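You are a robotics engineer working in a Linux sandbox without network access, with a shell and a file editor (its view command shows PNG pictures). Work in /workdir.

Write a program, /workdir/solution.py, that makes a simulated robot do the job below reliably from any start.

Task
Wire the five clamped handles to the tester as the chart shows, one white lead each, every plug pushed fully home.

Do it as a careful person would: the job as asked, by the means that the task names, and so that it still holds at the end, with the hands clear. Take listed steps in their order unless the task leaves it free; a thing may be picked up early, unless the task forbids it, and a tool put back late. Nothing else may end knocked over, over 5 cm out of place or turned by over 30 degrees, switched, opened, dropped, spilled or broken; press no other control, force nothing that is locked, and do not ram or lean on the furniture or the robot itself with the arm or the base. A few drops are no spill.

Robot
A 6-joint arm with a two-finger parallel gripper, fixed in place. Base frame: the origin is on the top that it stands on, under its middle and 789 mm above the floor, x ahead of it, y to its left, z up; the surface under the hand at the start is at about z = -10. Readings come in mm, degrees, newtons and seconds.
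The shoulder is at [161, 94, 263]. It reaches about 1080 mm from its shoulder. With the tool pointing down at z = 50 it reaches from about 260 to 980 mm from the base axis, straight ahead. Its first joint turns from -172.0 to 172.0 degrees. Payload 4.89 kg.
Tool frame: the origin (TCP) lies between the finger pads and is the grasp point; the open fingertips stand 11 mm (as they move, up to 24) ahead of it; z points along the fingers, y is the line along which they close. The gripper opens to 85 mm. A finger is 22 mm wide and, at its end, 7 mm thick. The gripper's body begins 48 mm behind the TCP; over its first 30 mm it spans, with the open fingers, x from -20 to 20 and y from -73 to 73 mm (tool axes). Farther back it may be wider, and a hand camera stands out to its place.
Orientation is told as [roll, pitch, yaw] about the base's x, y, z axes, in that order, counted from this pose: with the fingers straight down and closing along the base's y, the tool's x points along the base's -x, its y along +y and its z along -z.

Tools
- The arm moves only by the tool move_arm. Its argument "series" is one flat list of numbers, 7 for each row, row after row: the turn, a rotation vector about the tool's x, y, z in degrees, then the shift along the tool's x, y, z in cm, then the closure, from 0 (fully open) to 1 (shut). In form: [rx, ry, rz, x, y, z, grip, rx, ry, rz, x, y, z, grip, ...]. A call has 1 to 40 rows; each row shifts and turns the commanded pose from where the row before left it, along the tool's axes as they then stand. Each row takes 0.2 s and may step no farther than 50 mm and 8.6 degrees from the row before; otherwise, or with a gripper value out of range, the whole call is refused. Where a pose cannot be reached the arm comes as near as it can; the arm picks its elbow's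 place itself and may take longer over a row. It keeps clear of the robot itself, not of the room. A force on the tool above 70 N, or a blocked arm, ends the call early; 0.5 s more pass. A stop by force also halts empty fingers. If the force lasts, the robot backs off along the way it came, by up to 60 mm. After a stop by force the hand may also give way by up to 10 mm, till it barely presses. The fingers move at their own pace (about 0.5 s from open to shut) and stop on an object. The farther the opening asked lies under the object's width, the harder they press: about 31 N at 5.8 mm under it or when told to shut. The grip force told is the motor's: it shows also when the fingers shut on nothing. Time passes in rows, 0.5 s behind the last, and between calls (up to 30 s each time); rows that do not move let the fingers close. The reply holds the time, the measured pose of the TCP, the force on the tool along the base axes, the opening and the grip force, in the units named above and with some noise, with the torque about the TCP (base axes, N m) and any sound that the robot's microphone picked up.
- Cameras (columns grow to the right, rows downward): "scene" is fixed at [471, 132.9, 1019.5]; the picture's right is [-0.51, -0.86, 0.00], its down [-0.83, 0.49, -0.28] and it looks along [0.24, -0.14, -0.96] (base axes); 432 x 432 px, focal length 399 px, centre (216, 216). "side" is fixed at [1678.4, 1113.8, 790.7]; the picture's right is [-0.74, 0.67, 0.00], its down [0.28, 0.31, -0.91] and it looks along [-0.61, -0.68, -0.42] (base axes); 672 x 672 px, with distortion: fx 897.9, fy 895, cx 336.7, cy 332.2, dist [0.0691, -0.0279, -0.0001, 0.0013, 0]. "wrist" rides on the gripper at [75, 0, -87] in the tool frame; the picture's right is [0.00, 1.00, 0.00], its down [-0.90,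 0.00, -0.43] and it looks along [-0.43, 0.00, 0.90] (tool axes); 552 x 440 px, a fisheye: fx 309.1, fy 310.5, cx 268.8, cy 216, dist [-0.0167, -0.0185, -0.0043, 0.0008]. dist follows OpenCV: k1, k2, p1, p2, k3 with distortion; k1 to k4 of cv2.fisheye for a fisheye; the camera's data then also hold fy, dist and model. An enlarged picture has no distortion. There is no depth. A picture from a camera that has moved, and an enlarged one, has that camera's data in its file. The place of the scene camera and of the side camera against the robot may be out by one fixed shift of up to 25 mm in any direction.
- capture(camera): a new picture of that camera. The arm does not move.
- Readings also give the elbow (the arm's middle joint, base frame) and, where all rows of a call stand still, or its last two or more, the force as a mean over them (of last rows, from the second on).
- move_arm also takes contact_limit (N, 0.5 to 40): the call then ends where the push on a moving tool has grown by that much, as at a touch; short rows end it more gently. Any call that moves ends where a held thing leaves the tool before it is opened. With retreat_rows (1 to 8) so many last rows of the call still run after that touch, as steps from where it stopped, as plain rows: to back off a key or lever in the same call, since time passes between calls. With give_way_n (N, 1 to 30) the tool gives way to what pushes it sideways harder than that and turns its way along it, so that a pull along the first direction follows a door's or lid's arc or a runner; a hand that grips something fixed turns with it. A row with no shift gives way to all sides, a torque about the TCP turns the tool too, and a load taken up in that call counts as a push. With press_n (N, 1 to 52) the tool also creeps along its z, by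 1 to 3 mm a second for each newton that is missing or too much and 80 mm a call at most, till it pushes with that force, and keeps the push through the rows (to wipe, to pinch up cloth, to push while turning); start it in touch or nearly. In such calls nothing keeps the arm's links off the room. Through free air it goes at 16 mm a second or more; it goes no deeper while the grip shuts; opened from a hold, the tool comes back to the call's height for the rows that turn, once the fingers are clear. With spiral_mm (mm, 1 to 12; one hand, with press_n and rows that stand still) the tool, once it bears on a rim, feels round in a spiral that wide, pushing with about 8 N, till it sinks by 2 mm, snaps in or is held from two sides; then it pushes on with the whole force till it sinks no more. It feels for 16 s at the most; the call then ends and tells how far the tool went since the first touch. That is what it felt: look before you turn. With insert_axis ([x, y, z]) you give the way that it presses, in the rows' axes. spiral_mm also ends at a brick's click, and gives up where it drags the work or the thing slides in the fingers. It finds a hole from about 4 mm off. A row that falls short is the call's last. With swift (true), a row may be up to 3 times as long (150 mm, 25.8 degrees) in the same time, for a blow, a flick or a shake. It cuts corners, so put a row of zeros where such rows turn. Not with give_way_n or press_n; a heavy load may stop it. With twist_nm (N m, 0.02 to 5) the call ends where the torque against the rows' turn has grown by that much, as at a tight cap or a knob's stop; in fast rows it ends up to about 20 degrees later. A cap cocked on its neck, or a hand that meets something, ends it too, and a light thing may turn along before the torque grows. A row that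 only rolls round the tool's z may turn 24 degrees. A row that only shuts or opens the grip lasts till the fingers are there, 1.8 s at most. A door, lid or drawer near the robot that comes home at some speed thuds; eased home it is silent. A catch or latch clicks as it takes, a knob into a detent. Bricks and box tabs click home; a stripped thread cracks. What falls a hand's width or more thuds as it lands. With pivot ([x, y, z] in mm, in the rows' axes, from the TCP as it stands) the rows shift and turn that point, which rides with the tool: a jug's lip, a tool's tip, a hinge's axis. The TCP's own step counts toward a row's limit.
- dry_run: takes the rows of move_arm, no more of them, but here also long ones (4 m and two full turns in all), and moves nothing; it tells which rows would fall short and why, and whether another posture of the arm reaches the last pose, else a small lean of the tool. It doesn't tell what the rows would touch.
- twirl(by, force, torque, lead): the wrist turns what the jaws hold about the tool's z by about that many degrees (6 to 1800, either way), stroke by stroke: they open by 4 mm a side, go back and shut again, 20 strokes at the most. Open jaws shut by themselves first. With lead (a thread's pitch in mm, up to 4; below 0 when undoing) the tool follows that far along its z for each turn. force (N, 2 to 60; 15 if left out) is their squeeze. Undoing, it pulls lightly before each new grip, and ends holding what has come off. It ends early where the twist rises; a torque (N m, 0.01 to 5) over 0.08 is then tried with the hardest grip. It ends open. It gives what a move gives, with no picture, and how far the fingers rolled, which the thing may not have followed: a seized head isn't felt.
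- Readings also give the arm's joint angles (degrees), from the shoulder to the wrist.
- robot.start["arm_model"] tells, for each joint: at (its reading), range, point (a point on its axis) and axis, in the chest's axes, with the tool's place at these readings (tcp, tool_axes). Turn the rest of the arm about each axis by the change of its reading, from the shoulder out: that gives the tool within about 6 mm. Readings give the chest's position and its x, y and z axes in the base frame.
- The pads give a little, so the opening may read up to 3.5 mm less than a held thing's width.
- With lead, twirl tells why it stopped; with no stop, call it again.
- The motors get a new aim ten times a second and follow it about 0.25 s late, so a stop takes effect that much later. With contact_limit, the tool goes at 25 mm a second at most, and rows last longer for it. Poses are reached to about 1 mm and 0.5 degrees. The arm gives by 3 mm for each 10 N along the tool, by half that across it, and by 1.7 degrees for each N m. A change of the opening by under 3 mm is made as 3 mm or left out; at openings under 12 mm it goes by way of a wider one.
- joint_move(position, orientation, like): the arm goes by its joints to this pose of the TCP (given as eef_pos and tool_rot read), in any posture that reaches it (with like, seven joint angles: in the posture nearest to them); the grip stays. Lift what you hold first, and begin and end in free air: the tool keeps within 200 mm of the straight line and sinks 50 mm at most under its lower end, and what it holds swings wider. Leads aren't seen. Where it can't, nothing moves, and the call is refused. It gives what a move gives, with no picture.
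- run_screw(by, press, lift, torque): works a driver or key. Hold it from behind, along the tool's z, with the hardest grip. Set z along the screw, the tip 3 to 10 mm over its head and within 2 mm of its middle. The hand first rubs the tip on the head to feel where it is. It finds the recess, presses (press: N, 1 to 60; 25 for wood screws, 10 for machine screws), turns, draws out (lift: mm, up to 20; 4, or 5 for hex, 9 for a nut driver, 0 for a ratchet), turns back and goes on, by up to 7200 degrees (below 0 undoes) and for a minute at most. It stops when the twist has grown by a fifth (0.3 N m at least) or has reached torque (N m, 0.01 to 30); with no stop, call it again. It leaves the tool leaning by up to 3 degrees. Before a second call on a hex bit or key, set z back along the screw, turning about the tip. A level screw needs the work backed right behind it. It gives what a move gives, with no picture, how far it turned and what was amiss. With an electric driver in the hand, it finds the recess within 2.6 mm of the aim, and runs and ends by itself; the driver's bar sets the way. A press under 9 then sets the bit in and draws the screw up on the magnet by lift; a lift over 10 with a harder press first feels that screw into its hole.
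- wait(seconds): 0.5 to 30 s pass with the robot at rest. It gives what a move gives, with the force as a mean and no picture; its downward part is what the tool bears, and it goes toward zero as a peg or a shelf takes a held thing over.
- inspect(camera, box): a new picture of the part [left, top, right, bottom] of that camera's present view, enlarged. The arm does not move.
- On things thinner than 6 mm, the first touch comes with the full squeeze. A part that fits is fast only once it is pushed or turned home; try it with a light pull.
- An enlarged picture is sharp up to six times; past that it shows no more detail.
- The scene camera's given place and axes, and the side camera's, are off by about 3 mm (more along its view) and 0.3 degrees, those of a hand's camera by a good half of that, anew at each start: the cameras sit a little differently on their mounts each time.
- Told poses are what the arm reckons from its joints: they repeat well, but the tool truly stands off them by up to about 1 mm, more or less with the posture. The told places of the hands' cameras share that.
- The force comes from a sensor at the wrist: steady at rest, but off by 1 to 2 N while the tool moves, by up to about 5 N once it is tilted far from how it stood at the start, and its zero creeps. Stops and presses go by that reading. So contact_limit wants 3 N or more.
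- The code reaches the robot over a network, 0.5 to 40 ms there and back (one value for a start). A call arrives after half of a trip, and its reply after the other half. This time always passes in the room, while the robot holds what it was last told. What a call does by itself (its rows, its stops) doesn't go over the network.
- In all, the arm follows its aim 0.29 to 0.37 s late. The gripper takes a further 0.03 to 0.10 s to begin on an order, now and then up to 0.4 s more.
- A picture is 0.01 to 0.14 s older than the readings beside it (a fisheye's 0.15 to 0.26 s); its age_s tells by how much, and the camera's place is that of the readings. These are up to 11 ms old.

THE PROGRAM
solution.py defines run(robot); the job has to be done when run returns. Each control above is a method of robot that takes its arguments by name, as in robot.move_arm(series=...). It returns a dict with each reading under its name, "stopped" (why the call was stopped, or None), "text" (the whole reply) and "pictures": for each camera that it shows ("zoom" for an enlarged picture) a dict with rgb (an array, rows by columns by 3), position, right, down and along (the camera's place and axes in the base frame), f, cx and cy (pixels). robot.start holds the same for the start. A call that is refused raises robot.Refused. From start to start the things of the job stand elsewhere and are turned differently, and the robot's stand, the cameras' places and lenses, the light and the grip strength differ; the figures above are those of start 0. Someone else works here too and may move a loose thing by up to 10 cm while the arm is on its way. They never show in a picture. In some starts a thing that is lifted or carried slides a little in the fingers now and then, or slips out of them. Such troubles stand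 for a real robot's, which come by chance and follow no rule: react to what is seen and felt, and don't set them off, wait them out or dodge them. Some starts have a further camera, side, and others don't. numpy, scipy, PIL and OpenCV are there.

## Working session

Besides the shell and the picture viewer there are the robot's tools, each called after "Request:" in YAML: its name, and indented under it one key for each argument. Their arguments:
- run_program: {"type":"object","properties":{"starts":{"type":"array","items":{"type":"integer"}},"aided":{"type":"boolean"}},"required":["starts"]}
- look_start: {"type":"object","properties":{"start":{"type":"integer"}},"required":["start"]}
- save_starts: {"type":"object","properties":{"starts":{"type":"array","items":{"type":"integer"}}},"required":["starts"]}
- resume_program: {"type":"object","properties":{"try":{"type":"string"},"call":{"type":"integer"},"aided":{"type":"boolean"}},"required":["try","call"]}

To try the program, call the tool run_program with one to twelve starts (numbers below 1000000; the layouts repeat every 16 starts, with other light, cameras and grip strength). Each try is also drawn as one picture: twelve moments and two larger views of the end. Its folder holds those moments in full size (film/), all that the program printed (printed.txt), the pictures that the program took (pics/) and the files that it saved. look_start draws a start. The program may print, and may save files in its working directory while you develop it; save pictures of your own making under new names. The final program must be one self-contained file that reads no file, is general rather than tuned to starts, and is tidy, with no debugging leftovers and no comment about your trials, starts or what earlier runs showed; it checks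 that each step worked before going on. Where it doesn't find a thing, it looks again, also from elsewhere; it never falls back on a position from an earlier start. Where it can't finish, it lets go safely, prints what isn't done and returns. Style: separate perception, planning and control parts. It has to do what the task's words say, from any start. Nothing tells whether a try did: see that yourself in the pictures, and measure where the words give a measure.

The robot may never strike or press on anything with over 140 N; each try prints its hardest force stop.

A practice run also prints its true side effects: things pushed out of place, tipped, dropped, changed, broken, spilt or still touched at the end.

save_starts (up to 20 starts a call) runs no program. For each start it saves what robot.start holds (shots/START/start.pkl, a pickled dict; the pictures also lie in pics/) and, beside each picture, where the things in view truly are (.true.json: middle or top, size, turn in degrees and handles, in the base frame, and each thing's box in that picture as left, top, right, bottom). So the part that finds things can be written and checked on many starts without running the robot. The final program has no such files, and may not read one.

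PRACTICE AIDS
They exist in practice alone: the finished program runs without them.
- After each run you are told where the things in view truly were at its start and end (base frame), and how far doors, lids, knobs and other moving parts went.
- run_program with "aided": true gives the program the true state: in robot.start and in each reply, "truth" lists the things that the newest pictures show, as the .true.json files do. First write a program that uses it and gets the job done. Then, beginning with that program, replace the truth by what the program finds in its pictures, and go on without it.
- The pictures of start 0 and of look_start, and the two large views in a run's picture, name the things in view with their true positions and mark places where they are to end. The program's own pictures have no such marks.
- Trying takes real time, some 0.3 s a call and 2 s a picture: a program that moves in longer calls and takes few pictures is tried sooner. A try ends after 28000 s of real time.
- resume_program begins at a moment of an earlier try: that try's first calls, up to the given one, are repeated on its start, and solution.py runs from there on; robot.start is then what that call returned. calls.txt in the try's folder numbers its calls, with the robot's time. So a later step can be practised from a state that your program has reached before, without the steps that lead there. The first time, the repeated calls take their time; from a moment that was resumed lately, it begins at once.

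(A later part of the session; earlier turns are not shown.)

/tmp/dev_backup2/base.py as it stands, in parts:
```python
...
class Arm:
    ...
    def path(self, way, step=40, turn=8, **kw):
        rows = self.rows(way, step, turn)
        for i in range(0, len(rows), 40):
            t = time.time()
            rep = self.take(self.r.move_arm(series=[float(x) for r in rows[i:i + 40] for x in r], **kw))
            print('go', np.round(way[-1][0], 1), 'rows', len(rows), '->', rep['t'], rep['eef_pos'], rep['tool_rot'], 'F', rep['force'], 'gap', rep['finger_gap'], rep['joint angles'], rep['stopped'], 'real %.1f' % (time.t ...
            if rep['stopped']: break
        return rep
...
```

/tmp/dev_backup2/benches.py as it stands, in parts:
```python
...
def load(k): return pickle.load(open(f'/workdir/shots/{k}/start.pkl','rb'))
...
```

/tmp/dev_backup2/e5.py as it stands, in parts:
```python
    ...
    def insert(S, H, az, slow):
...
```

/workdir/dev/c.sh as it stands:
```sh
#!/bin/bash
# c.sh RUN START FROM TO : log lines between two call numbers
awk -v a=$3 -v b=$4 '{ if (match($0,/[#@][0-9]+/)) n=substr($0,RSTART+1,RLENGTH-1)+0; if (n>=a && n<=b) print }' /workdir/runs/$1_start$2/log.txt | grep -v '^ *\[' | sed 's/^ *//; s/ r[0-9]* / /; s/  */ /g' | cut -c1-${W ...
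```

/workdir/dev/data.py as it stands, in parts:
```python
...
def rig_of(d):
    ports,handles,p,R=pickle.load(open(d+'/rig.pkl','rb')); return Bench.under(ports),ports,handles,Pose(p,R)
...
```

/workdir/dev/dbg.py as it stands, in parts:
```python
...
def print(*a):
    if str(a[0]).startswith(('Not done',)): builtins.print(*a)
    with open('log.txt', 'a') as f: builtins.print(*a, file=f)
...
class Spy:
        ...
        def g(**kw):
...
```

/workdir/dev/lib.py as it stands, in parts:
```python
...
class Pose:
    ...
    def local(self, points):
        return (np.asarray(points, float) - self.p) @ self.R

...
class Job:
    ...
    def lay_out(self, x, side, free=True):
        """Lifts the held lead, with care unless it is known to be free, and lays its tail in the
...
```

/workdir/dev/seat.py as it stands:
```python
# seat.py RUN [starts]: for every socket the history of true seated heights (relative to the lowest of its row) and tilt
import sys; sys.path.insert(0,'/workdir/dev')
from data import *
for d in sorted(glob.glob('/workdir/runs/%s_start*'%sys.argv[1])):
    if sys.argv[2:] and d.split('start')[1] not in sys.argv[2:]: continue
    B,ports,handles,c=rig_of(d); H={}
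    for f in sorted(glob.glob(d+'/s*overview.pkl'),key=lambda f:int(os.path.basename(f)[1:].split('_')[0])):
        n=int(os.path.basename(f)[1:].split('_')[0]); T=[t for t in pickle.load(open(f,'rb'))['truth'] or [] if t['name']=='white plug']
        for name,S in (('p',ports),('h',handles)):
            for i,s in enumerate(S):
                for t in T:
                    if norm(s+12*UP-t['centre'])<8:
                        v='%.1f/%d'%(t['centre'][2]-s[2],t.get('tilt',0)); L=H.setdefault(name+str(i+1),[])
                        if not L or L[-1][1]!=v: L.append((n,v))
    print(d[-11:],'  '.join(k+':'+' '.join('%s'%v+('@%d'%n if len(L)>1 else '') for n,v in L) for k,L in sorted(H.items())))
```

```bash
cd /workdir && cat > /tmp/f10.py <<'E'
import sys,re; sys.path.insert(0,'/tmp')
from u1 import *
R=[]
for d in sorted(glob.glob('/workdir/runs/027_*')+glob.glob('/workdir/runs/03[1-9]_*')):
    B=rig_of(d)[0]
    for l in open(d+'/log.txt'):
        if '>connect_port' in l: head=True
        if '>connect_handle' in l: head=False
        if '<close_on' in l: g=l.split(None,2)[2].strip()
        m=re.search(r'<lay_out.*tail (.*)',l)
        if m: tail=m[1]
        m=re.search(r'<put_down @(\d+) \[(.*)\]',l)
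        if m:
            f=glob.glob(d+'/s%03d_*.arg'%(int(m[1])+2))
            if not f: print('lost',d[-11:],m[1],g); continue
            p,Rr,r=pickle.load(open(f[0],'rb')); a=B.local(np.array(m[2].split(),float)); b=B.local(p)
            R.append((b[1],head,d[-11:],m[1],a[:2],b[:2],round(np.degrees(np.arctan2(*(Rr[:,0]@B.R)[1::-1]))),round(r),g[:60],tail))
for head in (True,False):
    S=sorted([r for r in R if r[1]==head],key=lambda r:-r[0]); print(len(S),np.percentile([r[0] for r in S],[0,10,50,90,100]),np.percentile([r[5][1]-r[4][1] for r in S],[0,10,50,90,100]))
    for r in S[:5]: print(*r[2:])
E
python3 /tmp/f10.py
```

```text
lost 032_start61 364 move(258,110 h-24 z[ 0.  0. -1.] w4 o18 c0 cost11.4) Pose([ 0.5 -0.  18.3] 90.0)
89 [ 90. 101. 120. 132. 147.] [-32.  -2.   2.  12.  26.]
027_start50 133 [130. 121.] [129. 147.] -17 -12 move(-307,-37 h121 z[-0.1 -0.3 -0.9] w12 o20 c0 cost3.3) Pos [-153.5   95.9] 
027_start51 424 [ -5. 122.] [-23. 146.] -130 0 move(4,96 h22 z[ 0.  -0.1 -1. ] w12 o26 c0 cost1.1) Pose([-0 [-281.2   99.9] 
031_start50 116 [130. 121.] [131. 142.] -23 -14 move(-307,-37 h121 z[-0.1 -0.3 -0.9] w12 o20 c1 cost3.3) Pos [-159.3   97.3] 
032_start66 128 [156. 123.] [156. 140.] -22 -15 move(-306,-36 h121 z[-0.1 -0.3 -0.9] w12 o20 c1 cost3.3) Pos [-152.6   99.2] 
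027_start48 200 [ 71. 122.] [ 82. 138.] -34 -8 move(251,122 h114 z[ 0.  0. -1.] w12 o26 c0 cost0.1) Pose([- [-256.4   92. ] 
29 [106. 113. 119. 130. 136.] [-12.  -3.   1.  11.  13.]
027_start54 190 [-109.  125.] [-103.  136.] 149 0 move(-158,72 h73 z[-0.1 -0.2 -1. ] w12 o26 c0 cost1.3) Pose( [-179.9   89.5] 
027_start53 266 [-170.  125.] [-119.  131.] 5 0 move(-137,82 h163 z[ 0.4 -0.3 -0.9] w12 o26 c0 cost2.6) Pose [-146.4   84. ] 
031_start58 162 [-109.  117.] [-109.  130.] 167 0 move(-121,82 h154 z[ 0.1 -0.3 -0.9] w12 o20 c1 cost3.3) Pose [-119.2   97.4] 
027_start53 79 [-66. 116.] [-55. 130.] 144 0 move(-30,120 h89 z[ 0.  0. -1.] w12 o26 c0 cost0.0) Pose([ 0 [-78.3  91.2] 
031_start57 202 [-110.  117.] [-117.  129.] 118 0 move(-106,112 h72 z[ 0.  0. -1.] w12 o26 c1 cost0.0) Pose([- [-108.3  110. ] 
```

Request:
run_program:
  starts: [66,64,65,67,68,69,70,71,74,75,76,77]
  aided: true

```text
start 66: the program ran to its end; ended at 1053 s after 500 calls; force stops 0; side effects: none; picture: runs/033_start66/film.png
truly, at the start (base frame, mm): white lead middle [1008.0, -96.0, 3.0]; white plug middle [1018.0, -8.0, 6.0], turned -151.0 degrees; white plug middle [1040.0, 10.0, 3.0], turned 157.0 degrees; white lead middle [979.0, -71.0, -1.0]; white plug middle [969.0, 56.0, 3.0], turned 161.0 degrees; white plug middle [980.0, -15.0, 3.0], turned 138.0 degrees; white lead middle [890.0, -40.0, 0.0]; white plug middle [892.0, 71.0, 3.0], turned -179.0 degrees; white plug middle [859.0, 44.0, 3.0], turned 146.0 degrees; white lead middle [440.0, -66.0, 16.0]; white plug middle [487.0, 19.0, 3.0], turned -174.0 degrees; white plug middle [366.0, -16.0, 3.0], turned -153.0 degrees; white lead middle [411.0, 47.0, -1.0]; white plug middle [406.0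, 139.0, 3.0], turned -160.0 degrees; white plug middle [347.0, 152.0, 3.0], turned -142.0 degrees; finished handle number eleven minus button middle [205.0, -305.0, 28.0], slid to -0.0 (shut 0.0, open 1.0)
truly, at the end (base frame, mm): white lead middle [632.0, -25.0, 161.0]; white plug middle [554.0, 9.0, 59.0], turned 167.0 degrees; white plug middle [668.0, -99.0, 190.0], turned -3.0 degrees; white lead middle [560.0, -35.0, 129.0]; white plug middle [549.0, -92.0, 189.0], turned -173.0 degrees; white plug middle [614.0, 6.0, 58.0], turned 167.0 degrees; white lead middle [721.0, -46.0, 156.0]; white plug middle [788.0, -106.0, 189.0], turned 88.0 degrees; white plug middle [674.0, 3.0, 58.0], turned 167.0 degrees; white lead middle [694.0, -22.0, 163.0]; white plug middle [609.0, -96.0, 189.0], turned -3.0 degrees; white plug middle [734.0, -1.0, 58.0], turned 167.0 degrees; white lead middle [785.0, -87.0, 131.0]; white plug middle [794.0, -4.0, 58.0], turned -13.0 degrees; white plug middle [728.0, -102.0, 190.0], turned -93.0 degrees
truly, parts that move: finished handle number eleven minus button slides from 0 (shut) to 1 (open) mm: -0 at the start, -0 to -0 on the way, -0 at the end; finished handle number eleven power button slides from 0 (shut) to 1 (open) mm: -0 at the start, -0 to -0 on the way, -0 at the end; finished handle number eleven plus button slides from 0 (shut) to 1 (open) mm: -0 at the start, -0 to -0 on the way, -0 at the end

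start 64: the program ran to its end; ended at 922 s after 435 calls; force stops 0; side effects: none; picture: runs/033_start64/film.png
truly, at the start (base frame, mm): white lead middle [1053.0, 21.0, -7.0]; white plug middle [1012.0, 135.0, -3.0], turned -153.0 degrees; white plug middle [1016.0, 99.0, -3.0], turned -173.0 degrees; white lead middle [1013.0, -43.0, -7.0]; white plug middle [1001.0, 72.0, -3.0], turned -173.0 degrees; white plug middle [922.0, 7.0, -3.0], turned -108.0 degrees; white lead middle [920.0, 3.0, -5.0]; white plug middle [908.0, 120.0, -3.0], turned -146.0 degrees; white plug middle [837.0, 71.0, -3.0], turned -170.0 degrees; white lead middle [442.0, -88.0, -7.0]; white plug middle [466.0, 2.0, -3.0], turned -144.0 degrees; white plug middle [409.0, 10.0, -3.0], turned -173.0 degrees; white lead middle [337.0, 10.0, -6.0]; white plug middle [452.0, 49.0, -3.0], turned 119.0 degrees; white plug middle [391.0, 80.0, -3.0], turned 131.0 degrees; finished handle number eleven minus button middle [236.0, -380.0, 24.0], slid to -0.0 (shut 0.0, open 1.0)
truly, at the end (base frame, mm): white lead middle [574.0, -74.0, 174.0]; white plug middle [546.0, -26.0, 53.0], turned -7.0 degrees; white plug middle [672.0, -120.0, 184.0], turned 93.0 degrees; white lead middle [528.0, -63.0, 140.0]; white plug middle [552.0, -127.0, 184.0], turned 23.0 degrees; white plug middle [606.0, -22.0, 53.0], turned 173.0 degrees; white lead middle [711.0, -58.0, 156.0]; white plug middle [792.0, -112.0, 184.0], turned -176.0 degrees; white plug middle [666.0, -19.0, 53.0], turned 174.0 degrees; white lead middle [687.0, -87.0, 158.0]; white plug middle [612.0, -124.0, 184.0], turned -177.0 degrees; white plug middle [725.0, -15.0, 53.0], turned 173.0 degrees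; white lead middle [720.0, -55.0, 131.0]; white plug middle [732.0, -116.0, 184.0], turned 5.0 degrees; white plug middle [785.0, -11.0, 53.0], turned 173.0 degrees
truly, parts that move: finished handle number eleven minus button slides from 0 (shut) to 1 (open) mm: -0 at the start, -0 to -0 on the way, -0 at the end; finished handle number eleven power button slides from 0 (shut) to 1 (open) mm: -0 at the start, -0 to -0 on the way, -0 at the end; finished handle number eleven plus button slides from 0 (shut) to 1 (open) mm: -0 at the start, -0 to -0 on the way, -0 at the end

start 65: the program ran to its end; ended at 1095 s after 522 calls; force stops 0; side effects: none; picture: runs/033_start65/film.png
truly, at the start (base frame, mm): white lead middle [681.0, -787.0, -3.0]; white plug middle [773.0, -755.0, 0.0], turned 137.0 degrees; white plug middle [762.0, -701.0, 0.0], turned 137.0 degrees; white lead middle [633.0, -687.0, -2.0]; white plug middle [741.0, -642.0, 0.0], turned 104.0 degrees; white plug middle [693.0, -612.0, 0.0], turned 122.0 degrees; white lead middle [569.0, -684.0, -1.0]; white plug middle [632.0, -631.0, 1.0], turned 119.0 degrees; white plug middle [657.0, -608.0, 0.0], turned 118.0 degrees; white lead middle [239.0, -373.0, -3.0]; white plug middle [328.0, -306.0, 0.0], turned 124.0 degrees; white plug middle [287.0, -303.0, 0.0], turned 148.0 degrees; white lead middle [107.0, -370.0, -4.0]; white plug middle [183.0, -322.0, 0.0], turned 145.0 degrees; white plug middle [174.0, -266.0, 0.0], turned 122.0 degrees
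truly, at the end (base frame, mm): white lead middle [347.0, -471.0, 164.0]; white plug middle [350.0, -572.0, 187.0], turned 133.0 degrees; white plug middle [342.0, -416.0, 56.0], turned 124.0 degrees; white lead middle [301.0, -423.0, 141.0]; white plug middle [267.0, -485.0, 187.0], turned -26.0 degrees; white plug middle [383.0, -459.0, 56.0], turned 123.0 degrees; white lead middle [422.0, -548.0, 192.0]; white plug middle [431.0, -660.0, 187.0], turned 34.0 degrees; white plug middle [424.0, -503.0, 56.0], turned 123.0 degrees; white lead middle [376.0, -492.0, 136.0]; white plug middle [308.0, -529.0, 187.0], turned 44.0 degrees; white plug middle [464.0, -547.0, 56.0], turned 123.0 degrees; white lead middle [445.0, -587.0, 123.0]; white plug middle [390.0, -617.0, 187.0], turned 161.0 degrees; white plug middle [506.0, -591.0, 56.0], turned -55.0 degrees

start 67: the program ran to its end; ended at 976 s after 511 calls; force stops 0; side effects: none; picture: runs/033_start67/film.png
truly, at the start (base frame, mm): white lead middle [695.0, -779.0, -1.0]; white plug middle [783.0, -724.0, 2.0], turned 105.0 degrees; white plug middle [759.0, -696.0, 2.0], turned 145.0 degrees; white lead middle [646.0, -723.0, -1.0]; white plug middle [698.0, -639.0, 2.0], turned 155.0 degrees; white plug middle [692.0, -620.0, 2.0], turned 148.0 degrees; white lead middle [650.0, -567.0, 2.0]; white plug middle [739.0, -514.0, 5.0], turned 81.0 degrees; white plug middle [691.0, -513.0, 2.0], turned 66.0 degrees; white lead middle [265.0, -416.0, 2.0]; white plug middle [338.0, -324.0, 2.0], turned 179.0 degrees; white plug middle [268.0, -315.0, 2.0], turned 171.0 degrees; white lead middle [270.0, -274.0, -1.0]; white plug middle [308.0, -185.0, 2.0], turned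 179.0 degrees; white plug middle [298.0, -163.0, 2.0], turned 164.0 degrees; finished handle number eleven power button middle [-84.0, -377.0, 33.0], slid to -0.0 (shut 0.0, open 1.0)
truly, at the end (base frame, mm): white lead middle [387.0, -447.0, 164.0]; white plug middle [400.0, -548.0, 189.0], turned 139.0 degrees; white plug middle [378.0, -393.0, 58.0], turned 38.0 degrees; white lead middle [338.0, -406.0, 145.0]; white plug middle [310.0, -468.0, 189.0], turned -22.0 degrees; white plug middle [423.0, -433.0, 58.0], turned 127.0 degrees; white lead middle [475.0, -563.0, 136.0]; white plug middle [489.0, -628.0, 189.0], turned 139.0 degrees; white plug middle [468.0, -473.0, 58.0], turned 128.0 degrees; white lead middle [418.0, -472.0, 132.0]; white plug middle [355.0, -508.0, 189.0], turned -42.0 degrees; white plug middle [512.0, -513.0, 59.0], turned 128.0 degrees; white lead middle [497.0, -616.0, 133.0]; white plug middle [557.0, -553.0, 59.0], turned -51.0 degrees; white plug middle [444.0, -588.0, 189.0], turned -132.0 degrees
truly, parts that move: finished handle number eleven power button slides from 0 (shut) to 1 (open) mm: -0 at the start, -0 to -0 on the way, -0 at the end; finished handle number eleven plus button slides from 0 (shut) to 1 (open) mm: -0 at the start, -0 to -0 on the way, -0 at the end; finished handle number eleven mode button slides from 0 (shut) to 1 (open) mm: -0 at the start, -0 to -0 on the way, -0 at the end; finished handle number eleven minus button slides from 0 (shut) to 1 (open) mm: -0 at the start, -0 to -0 on the way, -0 at the end

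start 68: the program ran to its end; ended at 1053 s after 504 calls; force stops 0; side effects: none; picture: runs/033_start68/film.png
truly, at the start (base frame, mm): white lead middle [1044.0, -83.0, 3.0]; white plug middle [1075.0, 22.0, 6.0], turned 172.0 degrees; white plug middle [1036.0, 23.0, 6.0], turned 174.0 degrees; white lead middle [1002.0, -68.0, 3.0]; white plug middle [994.0, 40.0, 6.0], turned -170.0 degrees; white plug middle [956.0, 30.0, 6.0], turned -164.0 degrees; white lead middle [853.0, -45.0, 2.0]; white plug middle [867.0, 41.0, 6.0], turned 152.0 degrees; white plug middle [867.0, 62.0, 6.0], turned 135.0 degrees; white lead middle [416.0, -65.0, 2.0]; white plug middle [457.0, -6.0, 6.0], turned -133.0 degrees; white plug middle [407.0, 59.0, 6.0], turned -173.0 degrees; white lead middle [351.0, -206.0, 2.0]; white plug middle [430.0, -146.0, 6.0], turned 105.0 degrees; white plug middle [331.0, -85.0, 6.0], turned -180.0 degrees
truly, at the end (base frame, mm): white lead middle [569.0, -95.0, 193.0]; white plug middle [671.0, -150.0, 193.0], turned 3.0 degrees; white plug middle [548.0, -52.0, 62.0], turned 172.0 degrees; white lead middle [526.0, -89.0, 155.0]; white plug middle [551.0, -154.0, 193.0], turned 22.0 degrees; white plug middle [608.0, -50.0, 62.0], turned 172.0 degrees; white lead middle [736.0, -90.0, 155.0]; white plug middle [791.0, -147.0, 193.0], turned 92.0 degrees; white plug middle [668.0, -48.0, 62.0], turned 172.0 degrees; white lead middle [699.0, -113.0, 186.0]; white plug middle [611.0, -152.0, 193.0], turned -179.0 degrees; white plug middle [728.0, -46.0, 62.0], turned 172.0 degrees; white lead middle [714.0, -103.0, 122.0]; white plug middle [732.0, -149.0, 193.0], turned 2.0 degrees; white plug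 middle [788.0, -45.0, 62.0], turned 171.0 degrees

start 69: the program ran to its end; ended at 851 s after 432 calls; force stops 0; side effects: none; picture: runs/033_start69/film.png
truly, at the start (base frame, mm): white lead middle [1058.0, -142.0, -7.0]; white plug middle [1076.0, -39.0, -3.0], turned 160.0 degrees; white plug middle [1045.0, -36.0, -3.0], turned -173.0 degrees; white lead middle [973.0, -194.0, -7.0]; white plug middle [1012.0, -133.0, -3.0], turned 170.0 degrees; white plug middle [980.0, -79.0, -3.0], turned -155.0 degrees; white lead middle [859.0, -18.0, -6.0]; white plug middle [800.0, 52.0, -3.0], turned -153.0 degrees; white plug middle [766.0, 35.0, -2.0], turned -160.0 degrees; white lead middle [428.0, -134.0, -6.0]; white plug middle [447.0, -43.0, -3.0], turned -168.0 degrees; white plug middle [489.0, -54.0, -3.0], turned 151.0 degrees; white lead middle [319.0, -159.0, -7.0]; white plug middle [375.0, -86.0, -3.0], turned 148.0 degrees; white plug middle [318.0, -35.0, -3.0], turned 145.0 degrees; finished handle number eleven minus button middle [199.0, -390.0, 23.0], slid to -0.0 (shut 0.0, open 1.0)
truly, at the end (base frame, mm): white lead middle [625.0, -139.0, 132.0]; white plug middle [665.0, -190.0, 184.0], turned 86.0 degrees; white plug middle [553.0, -80.0, 53.0], turned 166.0 degrees; white lead middle [541.0, -138.0, 116.0]; white plug middle [546.0, -182.0, 184.0], turned -74.0 degrees; white plug middle [612.0, -84.0, 53.0], turned 166.0 degrees; white lead middle [756.0, -162.0, 125.0]; white plug middle [792.0, -97.0, 53.0], turned 165.0 degrees; white plug middle [725.0, -193.0, 184.0], turned 87.0 degrees; white lead middle [730.0, -151.0, 151.0]; white plug middle [785.0, -198.0, 184.0], turned 53.0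 degrees; white plug middle [672.0, -88.0, 53.0], turned 165.0 degrees; white lead middle [676.0, -172.0, 128.0]; white plug middle [606.0, -185.0, 184.0], turned 89.0 degrees; white plug middle [732.0, -93.0, 53.0], turned 167.0 degrees
truly, parts that move: finished handle number eleven minus button slides from 0 (shut) to 1 (open) mm: -0 at the start, -0 to -0 on the way, -0 at the end; finished handle number eleven power button slides from 0 (shut) to 1 (open) mm: -0 at the start, -0 to -0 on the way, -0 at the end; finished handle number eleven mode button slides from 0 (shut) to 1 (open) mm: -0 at the start, -0 to -0 on the way, -0 at the end

start 70: the program ran to its end; ended at 918 s after 443 calls; force stops 0; side effects: none; picture: runs/033_start70/film.png
truly, at the start (base frame, mm): white lead middle [676.0, -761.0, -7.0]; white plug middle [771.0, -736.0, -3.0], turned 144.0 degrees; white plug middle [735.0, -648.0, -3.0], turned 121.0 degrees; white lead middle [567.0, -797.0, -7.0]; white plug middle [608.0, -746.0, -3.0], turned 166.0 degrees; white plug middle [616.0, -711.0, -3.0], turned 146.0 degrees; white lead middle [584.0, -589.0, -6.0]; white plug middle [681.0, -548.0, -3.0], turned 101.0 degrees; white plug middle [656.0, -520.0, -3.0], turned 96.0 degrees; white lead middle [188.0, -388.0, -7.0]; white plug middle [280.0, -371.0, -3.0], turned 142.0 degrees; white plug middle [276.0, -302.0, -3.0], turned 118.0 degrees; white lead middle [144.0, -205.0, -7.0]; white plug middle [223.0, -266.0, -3.0], turned 107.0 degrees; white plug middle [267.0, -159.0, -3.0], turned 89.0 degrees
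truly, at the end (base frame, mm): white lead middle [339.0, -476.0, 146.0]; white plug middle [353.0, -560.0, 184.0], turned 134.0 degrees; white plug middle [343.0, -403.0, 53.0], turned 123.0 degrees; white lead middle [292.0, -422.0, 132.0]; white plug middle [270.0, -473.0, 184.0], turned -26.0 degrees; white plug middle [385.0, -446.0, 53.0], turned 124.0 degrees; white lead middle [420.0, -560.0, 158.0]; white plug middle [436.0, -646.0, 184.0], turned 44.0 degrees; white plug middle [426.0, -490.0, 53.0], turned 123.0 degrees; white lead middle [372.0, -529.0, 113.0]; white plug middle [311.0, -517.0, 184.0], turned 134.0 degrees; white plug middle [468.0, -533.0, 53.0], turned 124.0 degrees; white lead middle [432.0, -543.0, 141.0]; white plug middle [394.0, -603.0, 184.0], turned -47.0 degrees; white plug middle [509.0, -576.0, 53.0], turned 124.0 degrees

start 71: the program ran to its end; ended at 988 s after 498 calls; force stops 0; side effects: none; picture: runs/033_start71/film.png
truly, at the start (base frame, mm): white lead middle [1060.0, -10.0, -6.0]; white plug middle [1062.0, 93.0, -3.0], turned -154.0 degrees; white plug middle [1040.0, 80.0, -4.0], turned -163.0 degrees; white lead middle [970.0, 78.0, -7.0]; white plug middle [1031.0, 176.0, -4.0], turned 169.0 degrees; white plug middle [981.0, 177.0, -4.0], turned 156.0 degrees; white lead middle [942.0, 104.0, -4.0]; white plug middle [888.0, 200.0, -4.0], turned -127.0 degrees; white plug middle [835.0, 147.0, -4.0], turned -127.0 degrees; white lead middle [373.0, -9.0, -7.0]; white plug middle [450.0, 67.0, -4.0], turned 145.0 degrees; white plug middle [417.0, 90.0, -4.0], turned 146.0 degrees; white lead middle [443.0, 90.0, -1.0]; white plug middle [400.0, 193.0, -4.0], turned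 166.0 degrees; white plug middle [382.0, 140.0, -4.0], turned -109.0 degrees; finished handle number eleven minus button middle [228.0, -293.0, 24.0], slid to -0.0 (shut 0.0, open 1.0)
truly, at the end (base frame, mm): white lead middle [585.0, 17.0, 182.0]; white plug middle [670.0, -43.0, 183.0], turned 3.0 degrees; white plug middle [546.0, 54.0, 52.0], turned 172.0 degrees; white lead middle [533.0, 18.0, 141.0]; white plug middle [550.0, -48.0, 183.0], turned 22.0 degrees; white plug middle [606.0, 56.0, 52.0], turned 172.0 degrees; white lead middle [719.0, 36.0, 148.0]; white plug middle [790.0, -39.0, 183.0], turned -177.0 degrees; white plug middle [666.0, 59.0, 52.0], turned 173.0 degrees; white lead middle [714.0, 38.0, 151.0]; white plug middle [730.0, -41.0, 183.0], turned 3.0 degrees; white plug middle [786.0, 63.0, 52.0], turned 172.0 degrees; white lead middle [663.0, 45.0, 131.0]; white plug middle [726.0, 61.0, 52.0], turned -7.0 degrees; white plug middle [610.0, -46.0, 183.0], turned -177.0 degrees
truly, parts that move: finished handle number eleven minus button slides from 0 (shut) to 1 (open) mm: -0 at the start, -0 to -0 on the way, -0 at the end; finished handle number eleven power button slides from 0 (shut) to 1 (open) mm: -0 at the start, -0 to -0 on the way, -0 at the end; finished handle number eleven plus button slides from 0 (shut) to 1 (open) mm: -0 at the start, -0 to -0 on the way, -0 at the end

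start 74: the program ran to its end; ended at 1691 s after 778 calls; force stops 0; side effects: none; picture: runs/033_start74/film.png
truly, at the start (base frame, mm): white lead middle [932.0, -138.0, -1.0]; white plug middle [943.0, -27.0, 3.0], turned -169.0 degrees; white plug middle [907.0, -48.0, 3.0], turned 169.0 degrees; white lead middle [996.0, -73.0, -1.0]; white plug middle [1029.0, 21.0, 3.0], turned 140.0 degrees; white plug middle [979.0, 35.0, 3.0], turned 169.0 degrees; white lead middle [845.0, -67.0, -1.0]; white plug middle [880.0, 37.0, 3.0], turned 178.0 degrees; white plug middle [762.0, 25.0, 3.0], turned -159.0 degrees; white lead middle [467.0, -51.0, 1.0]; white plug middle [440.0, 30.0, 3.0], turned -116.0 degrees; white plug middle [462.0, 38.0, 3.0], turned -138.0 degrees; white lead middle [245.0, -77.0, -1.0]; white plug middle [342.0, -28.0, 3.0], turned 125.0 degrees; white plug middle [315.0, 3.0, 3.0], turned 139.0 degrees
truly, at the end (base frame, mm): white lead middle [563.0, -126.0, 162.0]; white plug middle [525.0, -75.0, 59.0], turned -14.0 degrees; white plug middle [637.0, -185.0, 190.0], turned -94.0 degrees; white lead middle [583.0, -158.0, 151.0]; white plug middle [518.0, -176.0, 190.0], turned 96.0 degrees; white plug middle [585.0, -79.0, 59.0], turned 166.0 degrees; white lead middle [725.0, -172.0, 127.0]; white plug middle [697.0, -189.0, 190.0], turned 86.0 degrees; white plug middle [764.0, -92.0, 59.0], turned 169.0 degrees; white lead middle [683.0, -142.0, 156.0]; white plug middle [645.0, -84.0, 59.0], turned -14.0 degrees; white plug middle [757.0, -193.0, 190.0], turned -4.0 degrees; white lead middle [629.0, -138.0, 133.0]; white plug middle [578.0, -181.0, 190.0], turned -4.0 degrees; white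 plug middle [704.0, -88.0, 59.0], turned 75.0 degrees

start 75: the program ran to its end; ended at 877 s after 461 calls; force stops 0; side effects: none; picture: runs/033_start75/film.png
truly, at the start (base frame, mm): white lead middle [757.0, -653.0, -4.0]; white plug middle [858.0, -641.0, -1.0], turned 114.0 degrees; white plug middle [835.0, -556.0, -1.0], turned 126.0 degrees; white lead middle [677.0, -627.0, -4.0]; white plug middle [739.0, -603.0, -1.0], turned 137.0 degrees; white plug middle [776.0, -531.0, -1.0], turned 125.0 degrees; white lead middle [633.0, -605.0, -3.0]; white plug middle [685.0, -558.0, -1.0], turned 143.0 degrees; white plug middle [730.0, -514.0, -1.0], turned 121.0 degrees; white lead middle [316.0, -290.0, -4.0]; white plug middle [362.0, -181.0, -1.0], turned 140.0 degrees; white plug middle [387.0, -245.0, -1.0], turned 166.0 degrees; white lead middle [183.0, -348.0, -4.0]; white plug middle [276.0, -275.0, -1.0], turned 132.0 degrees; white plug middle [212.0, -251.0, -1.0], turned 162.0 degrees; finished handle number eleven power button middle [-79.0, -374.0, 27.0], slid to -0.0 (shut 0.0, open 1.0)
truly, at the end (base frame, mm): white lead middle [391.0, -424.0, 160.0]; white plug middle [411.0, -524.0, 186.0], turned 140.0 degrees; white plug middle [384.0, -369.0, 55.0], turned 131.0 degrees; white lead middle [346.0, -379.0, 154.0]; white plug middle [319.0, -447.0, 186.0], turned -19.0 degrees; white plug middle [430.0, -407.0, 55.0], turned 130.0 degrees; white lead middle [512.0, -500.0, 179.0]; white plug middle [504.0, -600.0, 186.0], turned -130.0 degrees; white plug middle [476.0, -445.0, 55.0], turned -50.0 degrees; white lead middle [424.0, -471.0, 135.0]; white plug middle [522.0, -483.0, 55.0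], turned 130.0 degrees; white plug middle [365.0, -485.0, 186.0], turned 139.0 degrees; white lead middle [478.0, -513.0, 129.0]; white plug middle [458.0, -562.0, 186.0], turned -35.0 degrees; white plug middle [569.0, -522.0, 55.0], turned 130.0 degrees
truly, parts that move: finished handle number eleven power button slides from 0 (shut) to 1 (open) mm: -0 at the start, -0 to -0 on the way, -0 at the end; finished handle number eleven mode button slides from 0 (shut) to 1 (open) mm: -0 at the start, -0 to -0 on the way, -0 at the end; finished handle number eleven plus button slides from 0 (shut) to 1 (open) mm: -0 at the start, -0 to -0 on the way, -0 at the end; finished handle number eleven minus button slides from 0 (shut) to 1 (open) mm: -0 at the start, -0 to -0 on the way, -0 at the end

start 76: the program ran to its end; ended at 760 s after 380 calls; force stops 0; side effects: none; picture: runs/033_start76/film.png
truly, at the start (base frame, mm): white lead middle [655.0, -728.0, -5.0]; white plug middle [695.0, -618.0, -3.0], turned 140.0 degrees; white plug middle [702.0, -668.0, -2.0], turned 116.0 degrees; white lead middle [705.0, -670.0, -7.0]; white plug middle [804.0, -624.0, -3.0], turned 128.0 degrees; white plug middle [779.0, -592.0, -3.0], turned 128.0 degrees; white lead middle [642.0, -635.0, -3.0]; white plug middle [703.0, -548.0, -3.0], turned 148.0 degrees; white plug middle [738.0, -692.0, -1.0], turned 40.0 degrees; white lead middle [328.0, -331.0, -6.0]; white plug middle [455.0, -307.0, -3.0], turned 90.0 degrees; white plug middle [349.0, -229.0, -3.0], turned 144.0 degrees; white lead middle [107.0, -346.0, -7.0]; white plug middle [201.0, -302.0, -3.0], turned 118.0 degrees; white plug middle [152.0, -237.0, -3.0], turned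 146.0 degrees
truly, at the end (base frame, mm): white lead middle [350.0, -414.0, 145.0]; white plug middle [411.0, -426.0, 53.0], turned 126.0 degrees; white plug middle [298.0, -461.0, 184.0], turned 158.0 degrees; white lead middle [372.0, -439.0, 161.0]; white plug middle [386.0, -542.0, 184.0], turned 138.0 degrees; white plug middle [367.0, -386.0, 53.0], turned 128.0 degrees; white lead middle [439.0, -548.0, 164.0]; white plug middle [456.0, -467.0, 53.0], turned 127.0 degrees; white plug middle [475.0, -623.0, 184.0], turned 137.0 degrees; white lead middle [459.0, -556.0, 127.0]; white plug middle [544.0, -548.0, 53.0], turned 127.0 degrees; white plug middle [431.0, -582.0, 184.0], turned 138.0 degrees; white lead middle [415.0, -477.0, 131.0]; white plug middle [499.0, -508.0, 53.0], turned 127.0 degrees; white plug middle [343.0, -501.0, 184.0], turned 138.0 degrees

start 77: the program ran to its end; ended at 936 s after 465 calls; force stops 0; side effects: none; picture: runs/033_start77/film.png
truly, at the start (base frame, mm): white lead middle [1036.0, -190.0, -2.0]; white plug middle [1057.0, -60.0, 0.0], turned 169.0 degrees; white plug middle [1028.0, -121.0, 1.0], turned -179.0 degrees; white lead middle [986.0, -191.0, -1.0]; white plug middle [1003.0, -79.0, 2.0], turned 178.0 degrees; white plug middle [911.0, -108.0, 0.0], turned -134.0 degrees; white lead middle [871.0, -124.0, -3.0]; white plug middle [867.0, -9.0, 0.0], turned 179.0 degrees; white plug middle [821.0, -41.0, 0.0], turned -136.0 degrees; white lead middle [463.0, -97.0, 4.0]; white plug middle [520.0, 20.0, 1.0], turned -165.0 degrees; white plug middle [451.0, -38.0, 0.0], turned 137.0 degrees; white lead middle [404.0, -116.0, -3.0]; white plug middle [395.0, 6.0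, 0.0], turned -179.0 degrees; white plug middle [362.0, -42.0, 0.0], turned -138.0 degrees
truly, at the end (base frame, mm): white lead middle [566.0, -155.0, 158.0]; white plug middle [530.0, -109.0, 56.0], turned -18.0 degrees; white plug middle [637.0, -224.0, 187.0], turned -7.0 degrees; white lead middle [519.0, -174.0, 124.0]; white plug middle [590.0, -116.0, 56.0], turned 163.0 degrees; white plug middle [518.0, -209.0, 187.0], turned 103.0 degrees; white lead middle [668.0, -198.0, 165.0]; white plug middle [756.0, -238.0, 187.0], turned -97.0 degrees; white plug middle [649.0, -123.0, 56.0], turned 164.0 degrees; white lead middle [725.0, -216.0, 136.0]; white plug middle [768.0, -137.0, 56.0], turned 163.0 degrees; white plug middle [697.0, -230.0, 187.0], turned -7.0 degrees; white lead middle [605.0, -158.0, 126.0]; white plug middle [577.0, -217.0, 187.0], turned -6.0 degrees; white plug middle [709.0, -130.0, 56.0], turned 163.0 degrees
```

```bash
cd /workdir; cp -r dev /tmp/dev_033; grep -H "SETBACK\|leant\|pop\|thud\|under the plug" runs/033_*/log.txt | sed 's#runs/033_start##; s#/log.txt: *# #' | cut -c1-150; python3 /tmp/f7.py 033 | cut -c1-130; python3 dev/seat.py 033 | cut -c1-150
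```

```text
68 #216 t443.5 r671 n12 4.0 [ 76.4 112.4  30.3] F [ 1.   1.4 -0.3] g 12.1 J6 -144.1 the forearm leant on something, up to 17 N stopped in row 12: touc
68 #217 t444.3 r673 n1  [ 76.4 112.3  31.6] F [ 0.4  1.4 -0.4] g 12.1 J6 -144.1 the forearm leant on something, up to 14 N
68 #218 t445.4 r675 n1  [ 76.4 112.3  31.7] F [ 0.4  1.4 -0.4] g 43.6 J6 -144.1 the forearm leant on something, up to 10 N
68 #219 t447.0 r678 n5  [ 76.4 112.2 101. ] F [ 2.   0.9 -1.4] g 43.6 J6 -144.1 the forearm leant on something, up to 8 N
68 !!SETBACK put_down @219 the arm stopped: a link of the arm touched something
71 #413 t820.0 r1448 n12 4.0 [-65.5  93.5  37.5] F [1.  2.3 2.2] g 11.9 J6 -151.0 the forearm leant on something, up to 5 N stopped in row 10: touch
74 !!SETBACK find_socket @106 the pin did not find the socket
74 !!SETBACK find_socket @143 the pin did not find the socket
74 !!SETBACK find_socket @180 the pin did not find the socket
74 !!SETBACK find_socket @299 the pin did not find the socket
74 !!SETBACK find_socket @674 the pin did not find the socket
77 #30 t69.5 r103 n27  [ 95.8 135.2 203.1] F [ 0.4 -0.  -0.1] g 12.1 J6 106.2 heard: thud, thud
-332 148 p1 >-198  81 h178                  -269  94 p3 >-252  75 h173                  -239  93 p2 >-235  99 h168                
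-318  90 p4 >-292  65 h160                  -267 115 p1 >-266 106 h158                  -236 101 p1 >-224  98 h162                
-309 110 p4 >-290  98 h154                  -265  91 p2 >-252  92 h95                   -233 110 p5 >-233 102 h158                
-306 102 p4 >-287  97 h140                  -264  91 p3 >-269  77 h145                  -232  96 p5 >-227  91 h153                
-305 123 p2 >-292 110 h152                  -264  93 p5 >-266  87 h148                  -231 126 p2 >-227 131 h113                
-301 108 p5 >-290 107 h146                  -262  93 p5 >-266  95 h136                  -227 105 p2 >-229  95 h156                
-298 130 p3 >-203  90 h145                  -262  92 p4 >-232  76 h153                  -227 129 p1 >-228 118 h140                
-294  92 p1 >-286  90 h163                  -259 129 p4 >-258 115 h140                  -226 108 p3 >-218 103 h157                
-291 112 p5 >-287 107 h148                  -258  90 p3 >-240  87 h139                  -226  86 p5 >-223  81 h134                
-291 121 p1 >-271 105 h165                  -258 103 p4 >-259  95 h143                  -225  91 p3 >-209 103 h162                
-291 120 p1 >-289 112 h158                  -257  91 p3 >-234  75 h159                  -223  97 p3 >-227  85 h180                
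-286 112 p4 >-287 105 h149                  -256  91 p1 >-249 101 h167                  -222 128 p2 >-210 134 h132                
-285 117 p1 >-283 105 h166                  -254  92 p2 >-250  97 h154                  -222 110 p2 >-200 103 h-160               
-281 138 p4 >-279 135 h146                  -254  91 p3 >-254  93 h138                  -222  99 p3 >-222  97 h153                
-281 115 p4 >-280 107 h149                  -251  94 p5 >-252  90 h145                  -219 119 p2 >-218 117 h126                
-281 101 p1 >-272 111 h133                  -251 123 p2 >-251 125 h119                  -218 126 p1 >-213 128 h140                
-275 115 p3 >-240 100 h130                  -250 111 p5 >-248 117 h149                  -210 115 p5 >-210 111 h125                
-275 101 p4 >-277 103 h137                  -247  91 p5 >-241  89 h137                  -204 105 p5 >-209  94 h140                
-273 110 p4 >-275 103 h146                  -245 110 p4 >-171  55 h146                  -201 101 p1 >-197 105 h164                
-273  94 p3 >-247  84 h140                  -242 109 p2 >-186  78 h159                  -162 116 p2 >-163 112 h151                
033_start64 h1:12.7/1  h2:12.8/0  h3:12.8/1  h4:12.8/2  h5:12.7/0  p1:12.9/1@69 12.9/0@101  p2:12.8/3@138 12.8/1@168  p3:12.8/1  p4:12.8/0  p5:12.8/2@
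033_start65 h1:12.2/1  h2:11.8/1@240 11.8/0@299  h3:12.4/1  h4:11.7/1  h5:12.0/2  p1:12.4/1@89 12.4/0@139 12.4/1@206  p2:12.3/1  p3:12.2/1  p4:12.1/1@
033_start66 h1:10.6/1  h2:9.7/1@204 9.7/0@309  h3:9.5/0  h4:9.7/0  h5:10.6/1  p1:11.2/0  p2:11.3/0  p3:11.3/0  p4:11.2/1  p5:12.3/2@452 12.3/1@496
033_start67 h1:11.9/1  h2:11.9/0  h3:11.9/1  h4:11.9/0  h5:11.9/1  p1:13.7/3@70 13.7/1@119  p2:13.6/4@160 13.6/1@225 13.6/0@263  p3:12.7/1  p4:12.7/2@
033_start68 h1:11.9/0@110 11.9/4@220  h2:11.8/2@197 11.8/1@314  h3:11.9/1  h4:11.7/1  h5:11.8/3  p1:12.6/1@79 12.6/0@110  p2:12.6/0  p3:12.5/1  p4:12.
033_start69 h1:11.7/3@107 11.7/2@273  h2:11.8/3@187 11.8/2@401  h3:11.6/1  h4:11.8/1  h5:11.7/1  p1:12.1/2@59 12.1/0@107  p2:12.1/2@160 12.1/1@187  p3
033_start70 h1:11.4/1  h2:11.4/1  h3:11.5/1  h4:11.4/0  h5:11.4/1  p1:12.5/2@65 12.5/1@98 12.5/0@155  p2:12.4/1  p3:12.3/1  p4:12.2/0  p5:12.2/1
033_start71 h1:11.8/1  h2:11.6/2@216 11.6/1@302 11.6/2@462  h3:11.9/0  h4:11.6/1  h5:11.7/1  p1:13.0/3@70 13.0/1@104  p2:12.9/0  p3:12.8/1@254 12.8/0@
033_start74 h1:11.9/0  h2:11.7/0  h3:11.9/2  h4:11.7/1  h5:11.8/1  p1:13.1/0  p2:13.0/0  p3:13.0/3@478 13.0/1@522  p4:12.9/2@592 12.9/1@639  p5:12.9/1
033_start75 h1:11.5/3@110 11.5/2@145 11.5/1@176  h2:11.2/1  h3:11.7/1  h4:11.1/0  h5:11.3/0  p1:11.8/3@78 11.8/1@110 11.8/0@145  p2:11.6/2@145 11.6/0@
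033_start76 h1:11.9/1  h2:11.9/2  h3:11.9/1  h4:11.8/0  h5:11.8/0  p1:12.1/2@44 12.1/1@73  p2:12.1/3@128 12.1/1@173  p3:12.1/2@204 12.1/1@232  p4:12.0
033_start77 h1:11.7/4@92 11.7/3@260  h2:11.9/2@179 11.9/1@356  h3:11.6/2  h4:12.0/3  h5:11.7/1  p1:12.6/1@52 12.6/0@92  p2:12.6/0  p3:12.5/2@217 12.5/
```

```bash
cd /workdir && grep "survey" runs/033_start74/log.txt | cut -c1-250; N=400 W=220 dev/c.sh 033 74 84 107 | cut -c1-220;  N=400 W=220 dev/c.sh 033 74 195 240 | cut -c1-220 | grep -v "^ *\[" | head -40; grep "push_home\|plug_advance" runs/033_start74/log.txt | cut -c1-100
```

```text
<survey @11 (. [[764.6 -91.9  45.9]
#84 t152.7 n4 [-67.2 104. 46.3] F [ 0.1 1.4 -0.1] g 26.5 J6 14.4
#85 t153.5 n1 [-67.1 104.2 42.8] F [ 0.7 2. -0.6] g 26.5 J6 14.4
#86 t156.4 n14 4.0 [-66.9 103.9 28.8] F [0.1 1.6 0.2] g 26.5 J6 14.4 stopped in row 12: touch
#87 t157.2 n1 [-67. 104.2 30. ] F [0.3 1.5 0.1] g 26.5 J6 14.4
#88 t158.3 n1 [-67.5 103.3 29.9] F [ 0.4 2.2 -0.3] g 12.0 J6 14.6
<close_on @88 SLANT(-77,104 h160 z[-0.4 0. -0.9] w12 o26 c1 cost1.9) Pose([ 2.3 0. 21.2] 46.4) 
#89 t159.3 n2 [-67.5 103.8 54.2] F [ 0.4 1.4 -0.7] g 12.0 J6 14.7
><pick @89 None 
><regrip @89 None 
#90 t184.9 n31 10.0 [ 60.2 -114.8 232.1] F [-3.2 -0.8 -5. ] g 12.0 J6 -137.8
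>plug_in @90
<plug_advance @91 (0.20 0.55) TRUE [ 0.7 -0.7 0.4] tilt 5 
#92 t186.4 n3 [ 59.8 -115.7 224.4] F [-3.3 -0. -5. ] g 12.0 J6 -138.7
#93 t188.3 n9 4.0 [ 60. -116. 219.2] F [-3. -0. -3.5] g 12.0 J6 -138.7 stopped in row 7: touch
#94 t205.5 n2 [ 62.7 -115.3 217.5] F [-17.6 8.3 7.1] g 12.0 J6 -142.0 the tool went since the first touch: [2.7, 0.5, -1.4]
#95 t206.6 n2 [ 65.7 -118.4 223.3] F [-2.4 -0.1 -5. ] g 12.0 J6 -141.4
#96 t207.8 n3 [ 61. -112.7 223.4] F [-2.5 -0.3 -4.8] g 12.0 J6 -137.9
#97 t209.1 n3 [ 60.5 -111.2 225. ] F [-2.8 -0.4 -4.7] g 12.0 J6 -137.5
#98 t210.3 n3 [ 59.7 -110.8 225.1] F [-2.4 -0.7 -4.6] g 12.0 J6 -137.5
#99 t212.1 n9 4.0 [ 60.2 -110.4 219.4] F [-3. -0.6 -4.3] g 12.0 J6 -137.5 stopped in row 7: touch
#100 t229.8 n2 [ 59.1 -112.5 217.7] F [ 1. -3.2 3.1] g 12.0 J6 -138.6 the tool went since the first touch: [-1.0, -2.2, -1.7]
#101 t230.8 n2 [ 58.4 -110.6 224.2] F [-2.6 0.2 -5.1] g 12.0 J6 -138.4
#102 t232.1 n3 [ 59.5 -120.6 222.9] F [-2.5 -0.2 -4.9] g 12.0 J6 -138.9
#103 t233.3 n3 [ 60.3 -120.9 224.8] F [-2.7 0.2 -4.4] g 12.0 J6 -138.5
#104 t235.2 n9 4.0 [ 59.9 -121.1 219.6] F [-3.2 -0.6 -4. ] g 12.0 J6 -138.5 stopped in row 7: touch
#105 t246.2 n2 [ 57.2 -129. 210.4] F [-2.6 -0.3 -3.4] g 12.0 J6 -140.6 the tool went since the first touch: [-3.6, -7.7, -9.0] stopped in row 2: it sank and bears again, or is held from two sides
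#106 t247.4 n3 [ 56.7 -128.9 224.5] F [-3.2 -0.2 -4.9] g 12.0 J6 -140.6
!!SETBACK find_socket @106 the pin did not find the socket
Trying again: the pin did not find the socket.
#195 t473.1 n1 [-24.8 93.8 26.4] F [1.6 2.6 1.3] g 26.5 J6 -30.9
#196 t474.1 n1 [-24.7 93.9 26.5] F [2.3 2.2 2.5] g 12.0 J6 -30.5
<close_on @196 SLANT(-37,82 h-137 z[-0.5 -0.5 -0.7] w12 o26 c1 cost0.1) Pose([-2.4 -0. 26.4] 44.0) 
#197 t475.2 n2 [-24.9 93.7 50.9] F [1.9 3.1 1.3] g 12.0 J6 -30.6
><pick @197 None 
><regrip @197 None 
#198 t500.4 n25 10.0 [ 58.8 -121.5 232.4] F [-3.1 -0.7 -4.6] g 12.0 J6 -137.2
>plug_in @198
<plug_advance @199 (-1.00 0.53) TRUE [-0.9 -0.1 2.2] tilt 6 
#200 t501.9 n3 [ 60.4 -122.2 224.3] F [-2.3 -0.3 -4.8] g 12.0 J6 -136.7
#201 t503.8 n9 4.0 [ 60.3 -122.5 219.2] F [-2.9 -0. -4.2] g 12.0 J6 -136.8 stopped in row 7: touch
#202 t517.3 n2 [ 60.4 -115.6 218.3] F [-2.1 -0.2 -3. ] g 12.0 J6 -135.3 the tool went since the first touch: [0.2, 7.0, -0.7] stopped in row 2: it sank and bears again, or is held from two sides
#203 t518.4 n2 [ 59.9 -115.8 223.5] F [-2.3 -0.2 -4.9] g 12.0 J6 -135.3
#204 t519.6 n3 [ 59.1 -117.6 223.7] F [-2.4 0.1 -5.5] g 12.0 J6 -136.8
#205 t520.9 n3 [ 60.7 -117.1 224.6] F [-2.4 0.2 -5.3] g 12.0 J6 -136.6
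#206 t522.1 n3 [ 59.7 -116.6 224.6] F [-2.8 -0.3 -5.5] g 12.0 J6 -136.7
#207 t524.1 n9 4.0 [ 60.3 -117.3 218.6] F [-2.6 -0.5 -3.6] g 12.0 J6 -136.7 stopped in row 7: touch
#208 t541.4 n2 [ 59.6 -117.4 216.8] F [-5.4 -3.2 3.6] g 12.0 J6 -135.6 the tool went since the first touch: [-0.8, 0.0, -1.4]
><find_socket @208 ([-2.8 -0.1 -5.5] [[-0.1 -1. 0.1]
#209 t542.6 n3 [ 59.5 -116.2 216.7] F [-4.4 -2.6 8.1] g 12.0 J6 -136.7
#210 t543.8 n3 [ 59.7 -116.5 216.5] F [-4.9 -3.6 12.6] g 12.0 J6 -136.9
#211 t545.1 n3 [ 59.5 -116.8 215.9] F [-3.3 -3.7 16.1] g 12.0 J6 -136.8
#212 t546.3 n3 [ 60.2 -116.7 214.9] F [-4.1 -3.6 20.7] g 12.0 J6 -136.5
#213 t547.4 n2 [ 60.1 -117.1 214.4] F [-4.6 -3.4 22.3] g 12.0 J6 -137.0
#214 t548.4 n2 [ 59.8 -116.8 214.5] F [-5.5 -2. 23.5] g 12.0 J6 -136.7
#215 t549.5 n2 [ 59.7 -116.8 214.4] F [-3.6 -0.4 23.4] g 12.0 J6 -136.8
#216 t550.5 n2 [ 60.1 -117.2 214.2] F [-2.9 -0.4 25.5] g 12.0 J6 -136.5
#217 t551.5 n2 [ 60.1 -117. 214.2] F [-2.4 -3.2 25.5] g 12.0 J6 -136.7
#218 t552.6 n2 [ 60.2 -117.1 214.1] F [-3.6 -0.5 26.1] g 12.0 J6 -136.8
#219 t553.6 n2 [ 60.2 -117.1 214.1] F [-3.4 -0.2 26. ] g 12.0 J6 -136.8
#220 t554.7 n2 [ 60. -117.1 214.1] F [-0.9 -1.2 25.7] g 12.0 J6 -136.7
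#221 t555.7 n2 [ 60.2 -117.1 214.1] F [-3.4 -0.3 26.3] g 12.0 J6 -136.6
#222 t556.9 n3 [ 60.1 -118.8 212.9] F [-3.4 0.7 26.3] g 12.0 J6 -138.7
#223 t558.2 n3 [ 60. -120.5 211.9] F [-3.6 -1.5 28.8] g 12.0 J6 -141.3
#224 t559.4 n3 [ 59.8 -122.5 210.4] F [-1.5 0.5 25.3] g 12.0 J6 -143.5
#225 t560.9 n4 [ 59.9 -119.6 211.9] F [-2.8 -1. 24.8] g 12.0 J6 -140.4
#226 t562.3 n4 [ 60. -117.2 213.3] F [-1.3 -0.7 26.2] g 12.0 J6 -136.8
#227 t563.5 n3 [ 60.1 -115.5 214.3] F [-2.4 -2.7 25.7] g 12.0 J6 -134.5
#228 t564.8 n3 [ 60. -114.7 214.5] F [-1. -3.1 22.2] g 12.0 J6 -132.8
#229 t566.0 n3 [ 60.2 -113.5 215.2] F [-2.8 -6.9 24.4] g 12.0 J6 -130.6
   <plug_advance @35 (0.40 0.62) TRUE [ 0.  -0.2 -0.4] tilt 2 
   <push_home @72  seated 1 tip [ 9.1  0.4 -0.1] 
   <plug_advance @91 (0.20 0.55) TRUE [ 0.7 -0.7  0.4] tilt 5 
   <plug_advance @128 (3.40 0.51) TRUE [-0.4 -0.6 10.9] tilt 3 
   <plug_advance @162 (-0.70 0.52) TRUE [-1.2 -0.8  1.3] tilt 8 
   <plug_advance @199 (-1.00 0.53) TRUE [-0.9 -0.1  2.2] tilt 6 
   <push_home @239  seated 2 tip [11.3 -0.3 -2.4] 
   <plug_advance @284 (2.40 0.66) TRUE [ 1.5 -0.   1.6] tilt 2 
   <plug_advance @326 (0.60 0.61) TRUE [0.4 0.5 0.4] tilt 2 
   <push_home @357  seated 3 tip [10.7  0.3 -0.7] 
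   <plug_advance @376 (0.70 0.67) TRUE [-0.3 -0.4  2.3] tilt 1 
   <push_home @404  seated 4 tip [11.1  0.  -2.2] 
   <plug_advance @448 (1.20 0.60) TRUE [0.9 0.  0.3] tilt 0 
   <push_home @475  seated 5 tip [ 8.8 -0.3 -1.2] 
   <plug_advance @494 (1.10 0.67) TRUE [ 0.3 -0.2 -0.1] tilt 0 
   <push_home @519  seated 6 tip [10.2  0.2 -1.3] 
   <plug_advance @561 (1.20 0.67) TRUE [ 1.1  0.  -0.2] tilt 2 
   <push_home @589  seated 7 tip [ 9.1 -0.2 -1.2] 
   <plug_advance @608 (0.40 0.69) TRUE [-0.1  0.1  0.5] tilt 0 
   <push_home @636  seated 8 tip [ 9.7  0.5 -1.6] 
   <plug_advance @660 (-0.80 0.56) TRUE [-0.7  0.8  0.4] tilt 1 
   <plug_advance @701 (0.70 0.53) TRUE [1.1 0.6 0.3] tilt 3 
   <push_home @726  seated 9 tip [ 8.1 -0.2  0.3] 
   <plug_advance @745 (-0.20 0.53) TRUE [-0.7 -0.7  0.2] tilt 2 
   <push_home @771  seated 10 tip [10.4 -0.  -0.1] 
```

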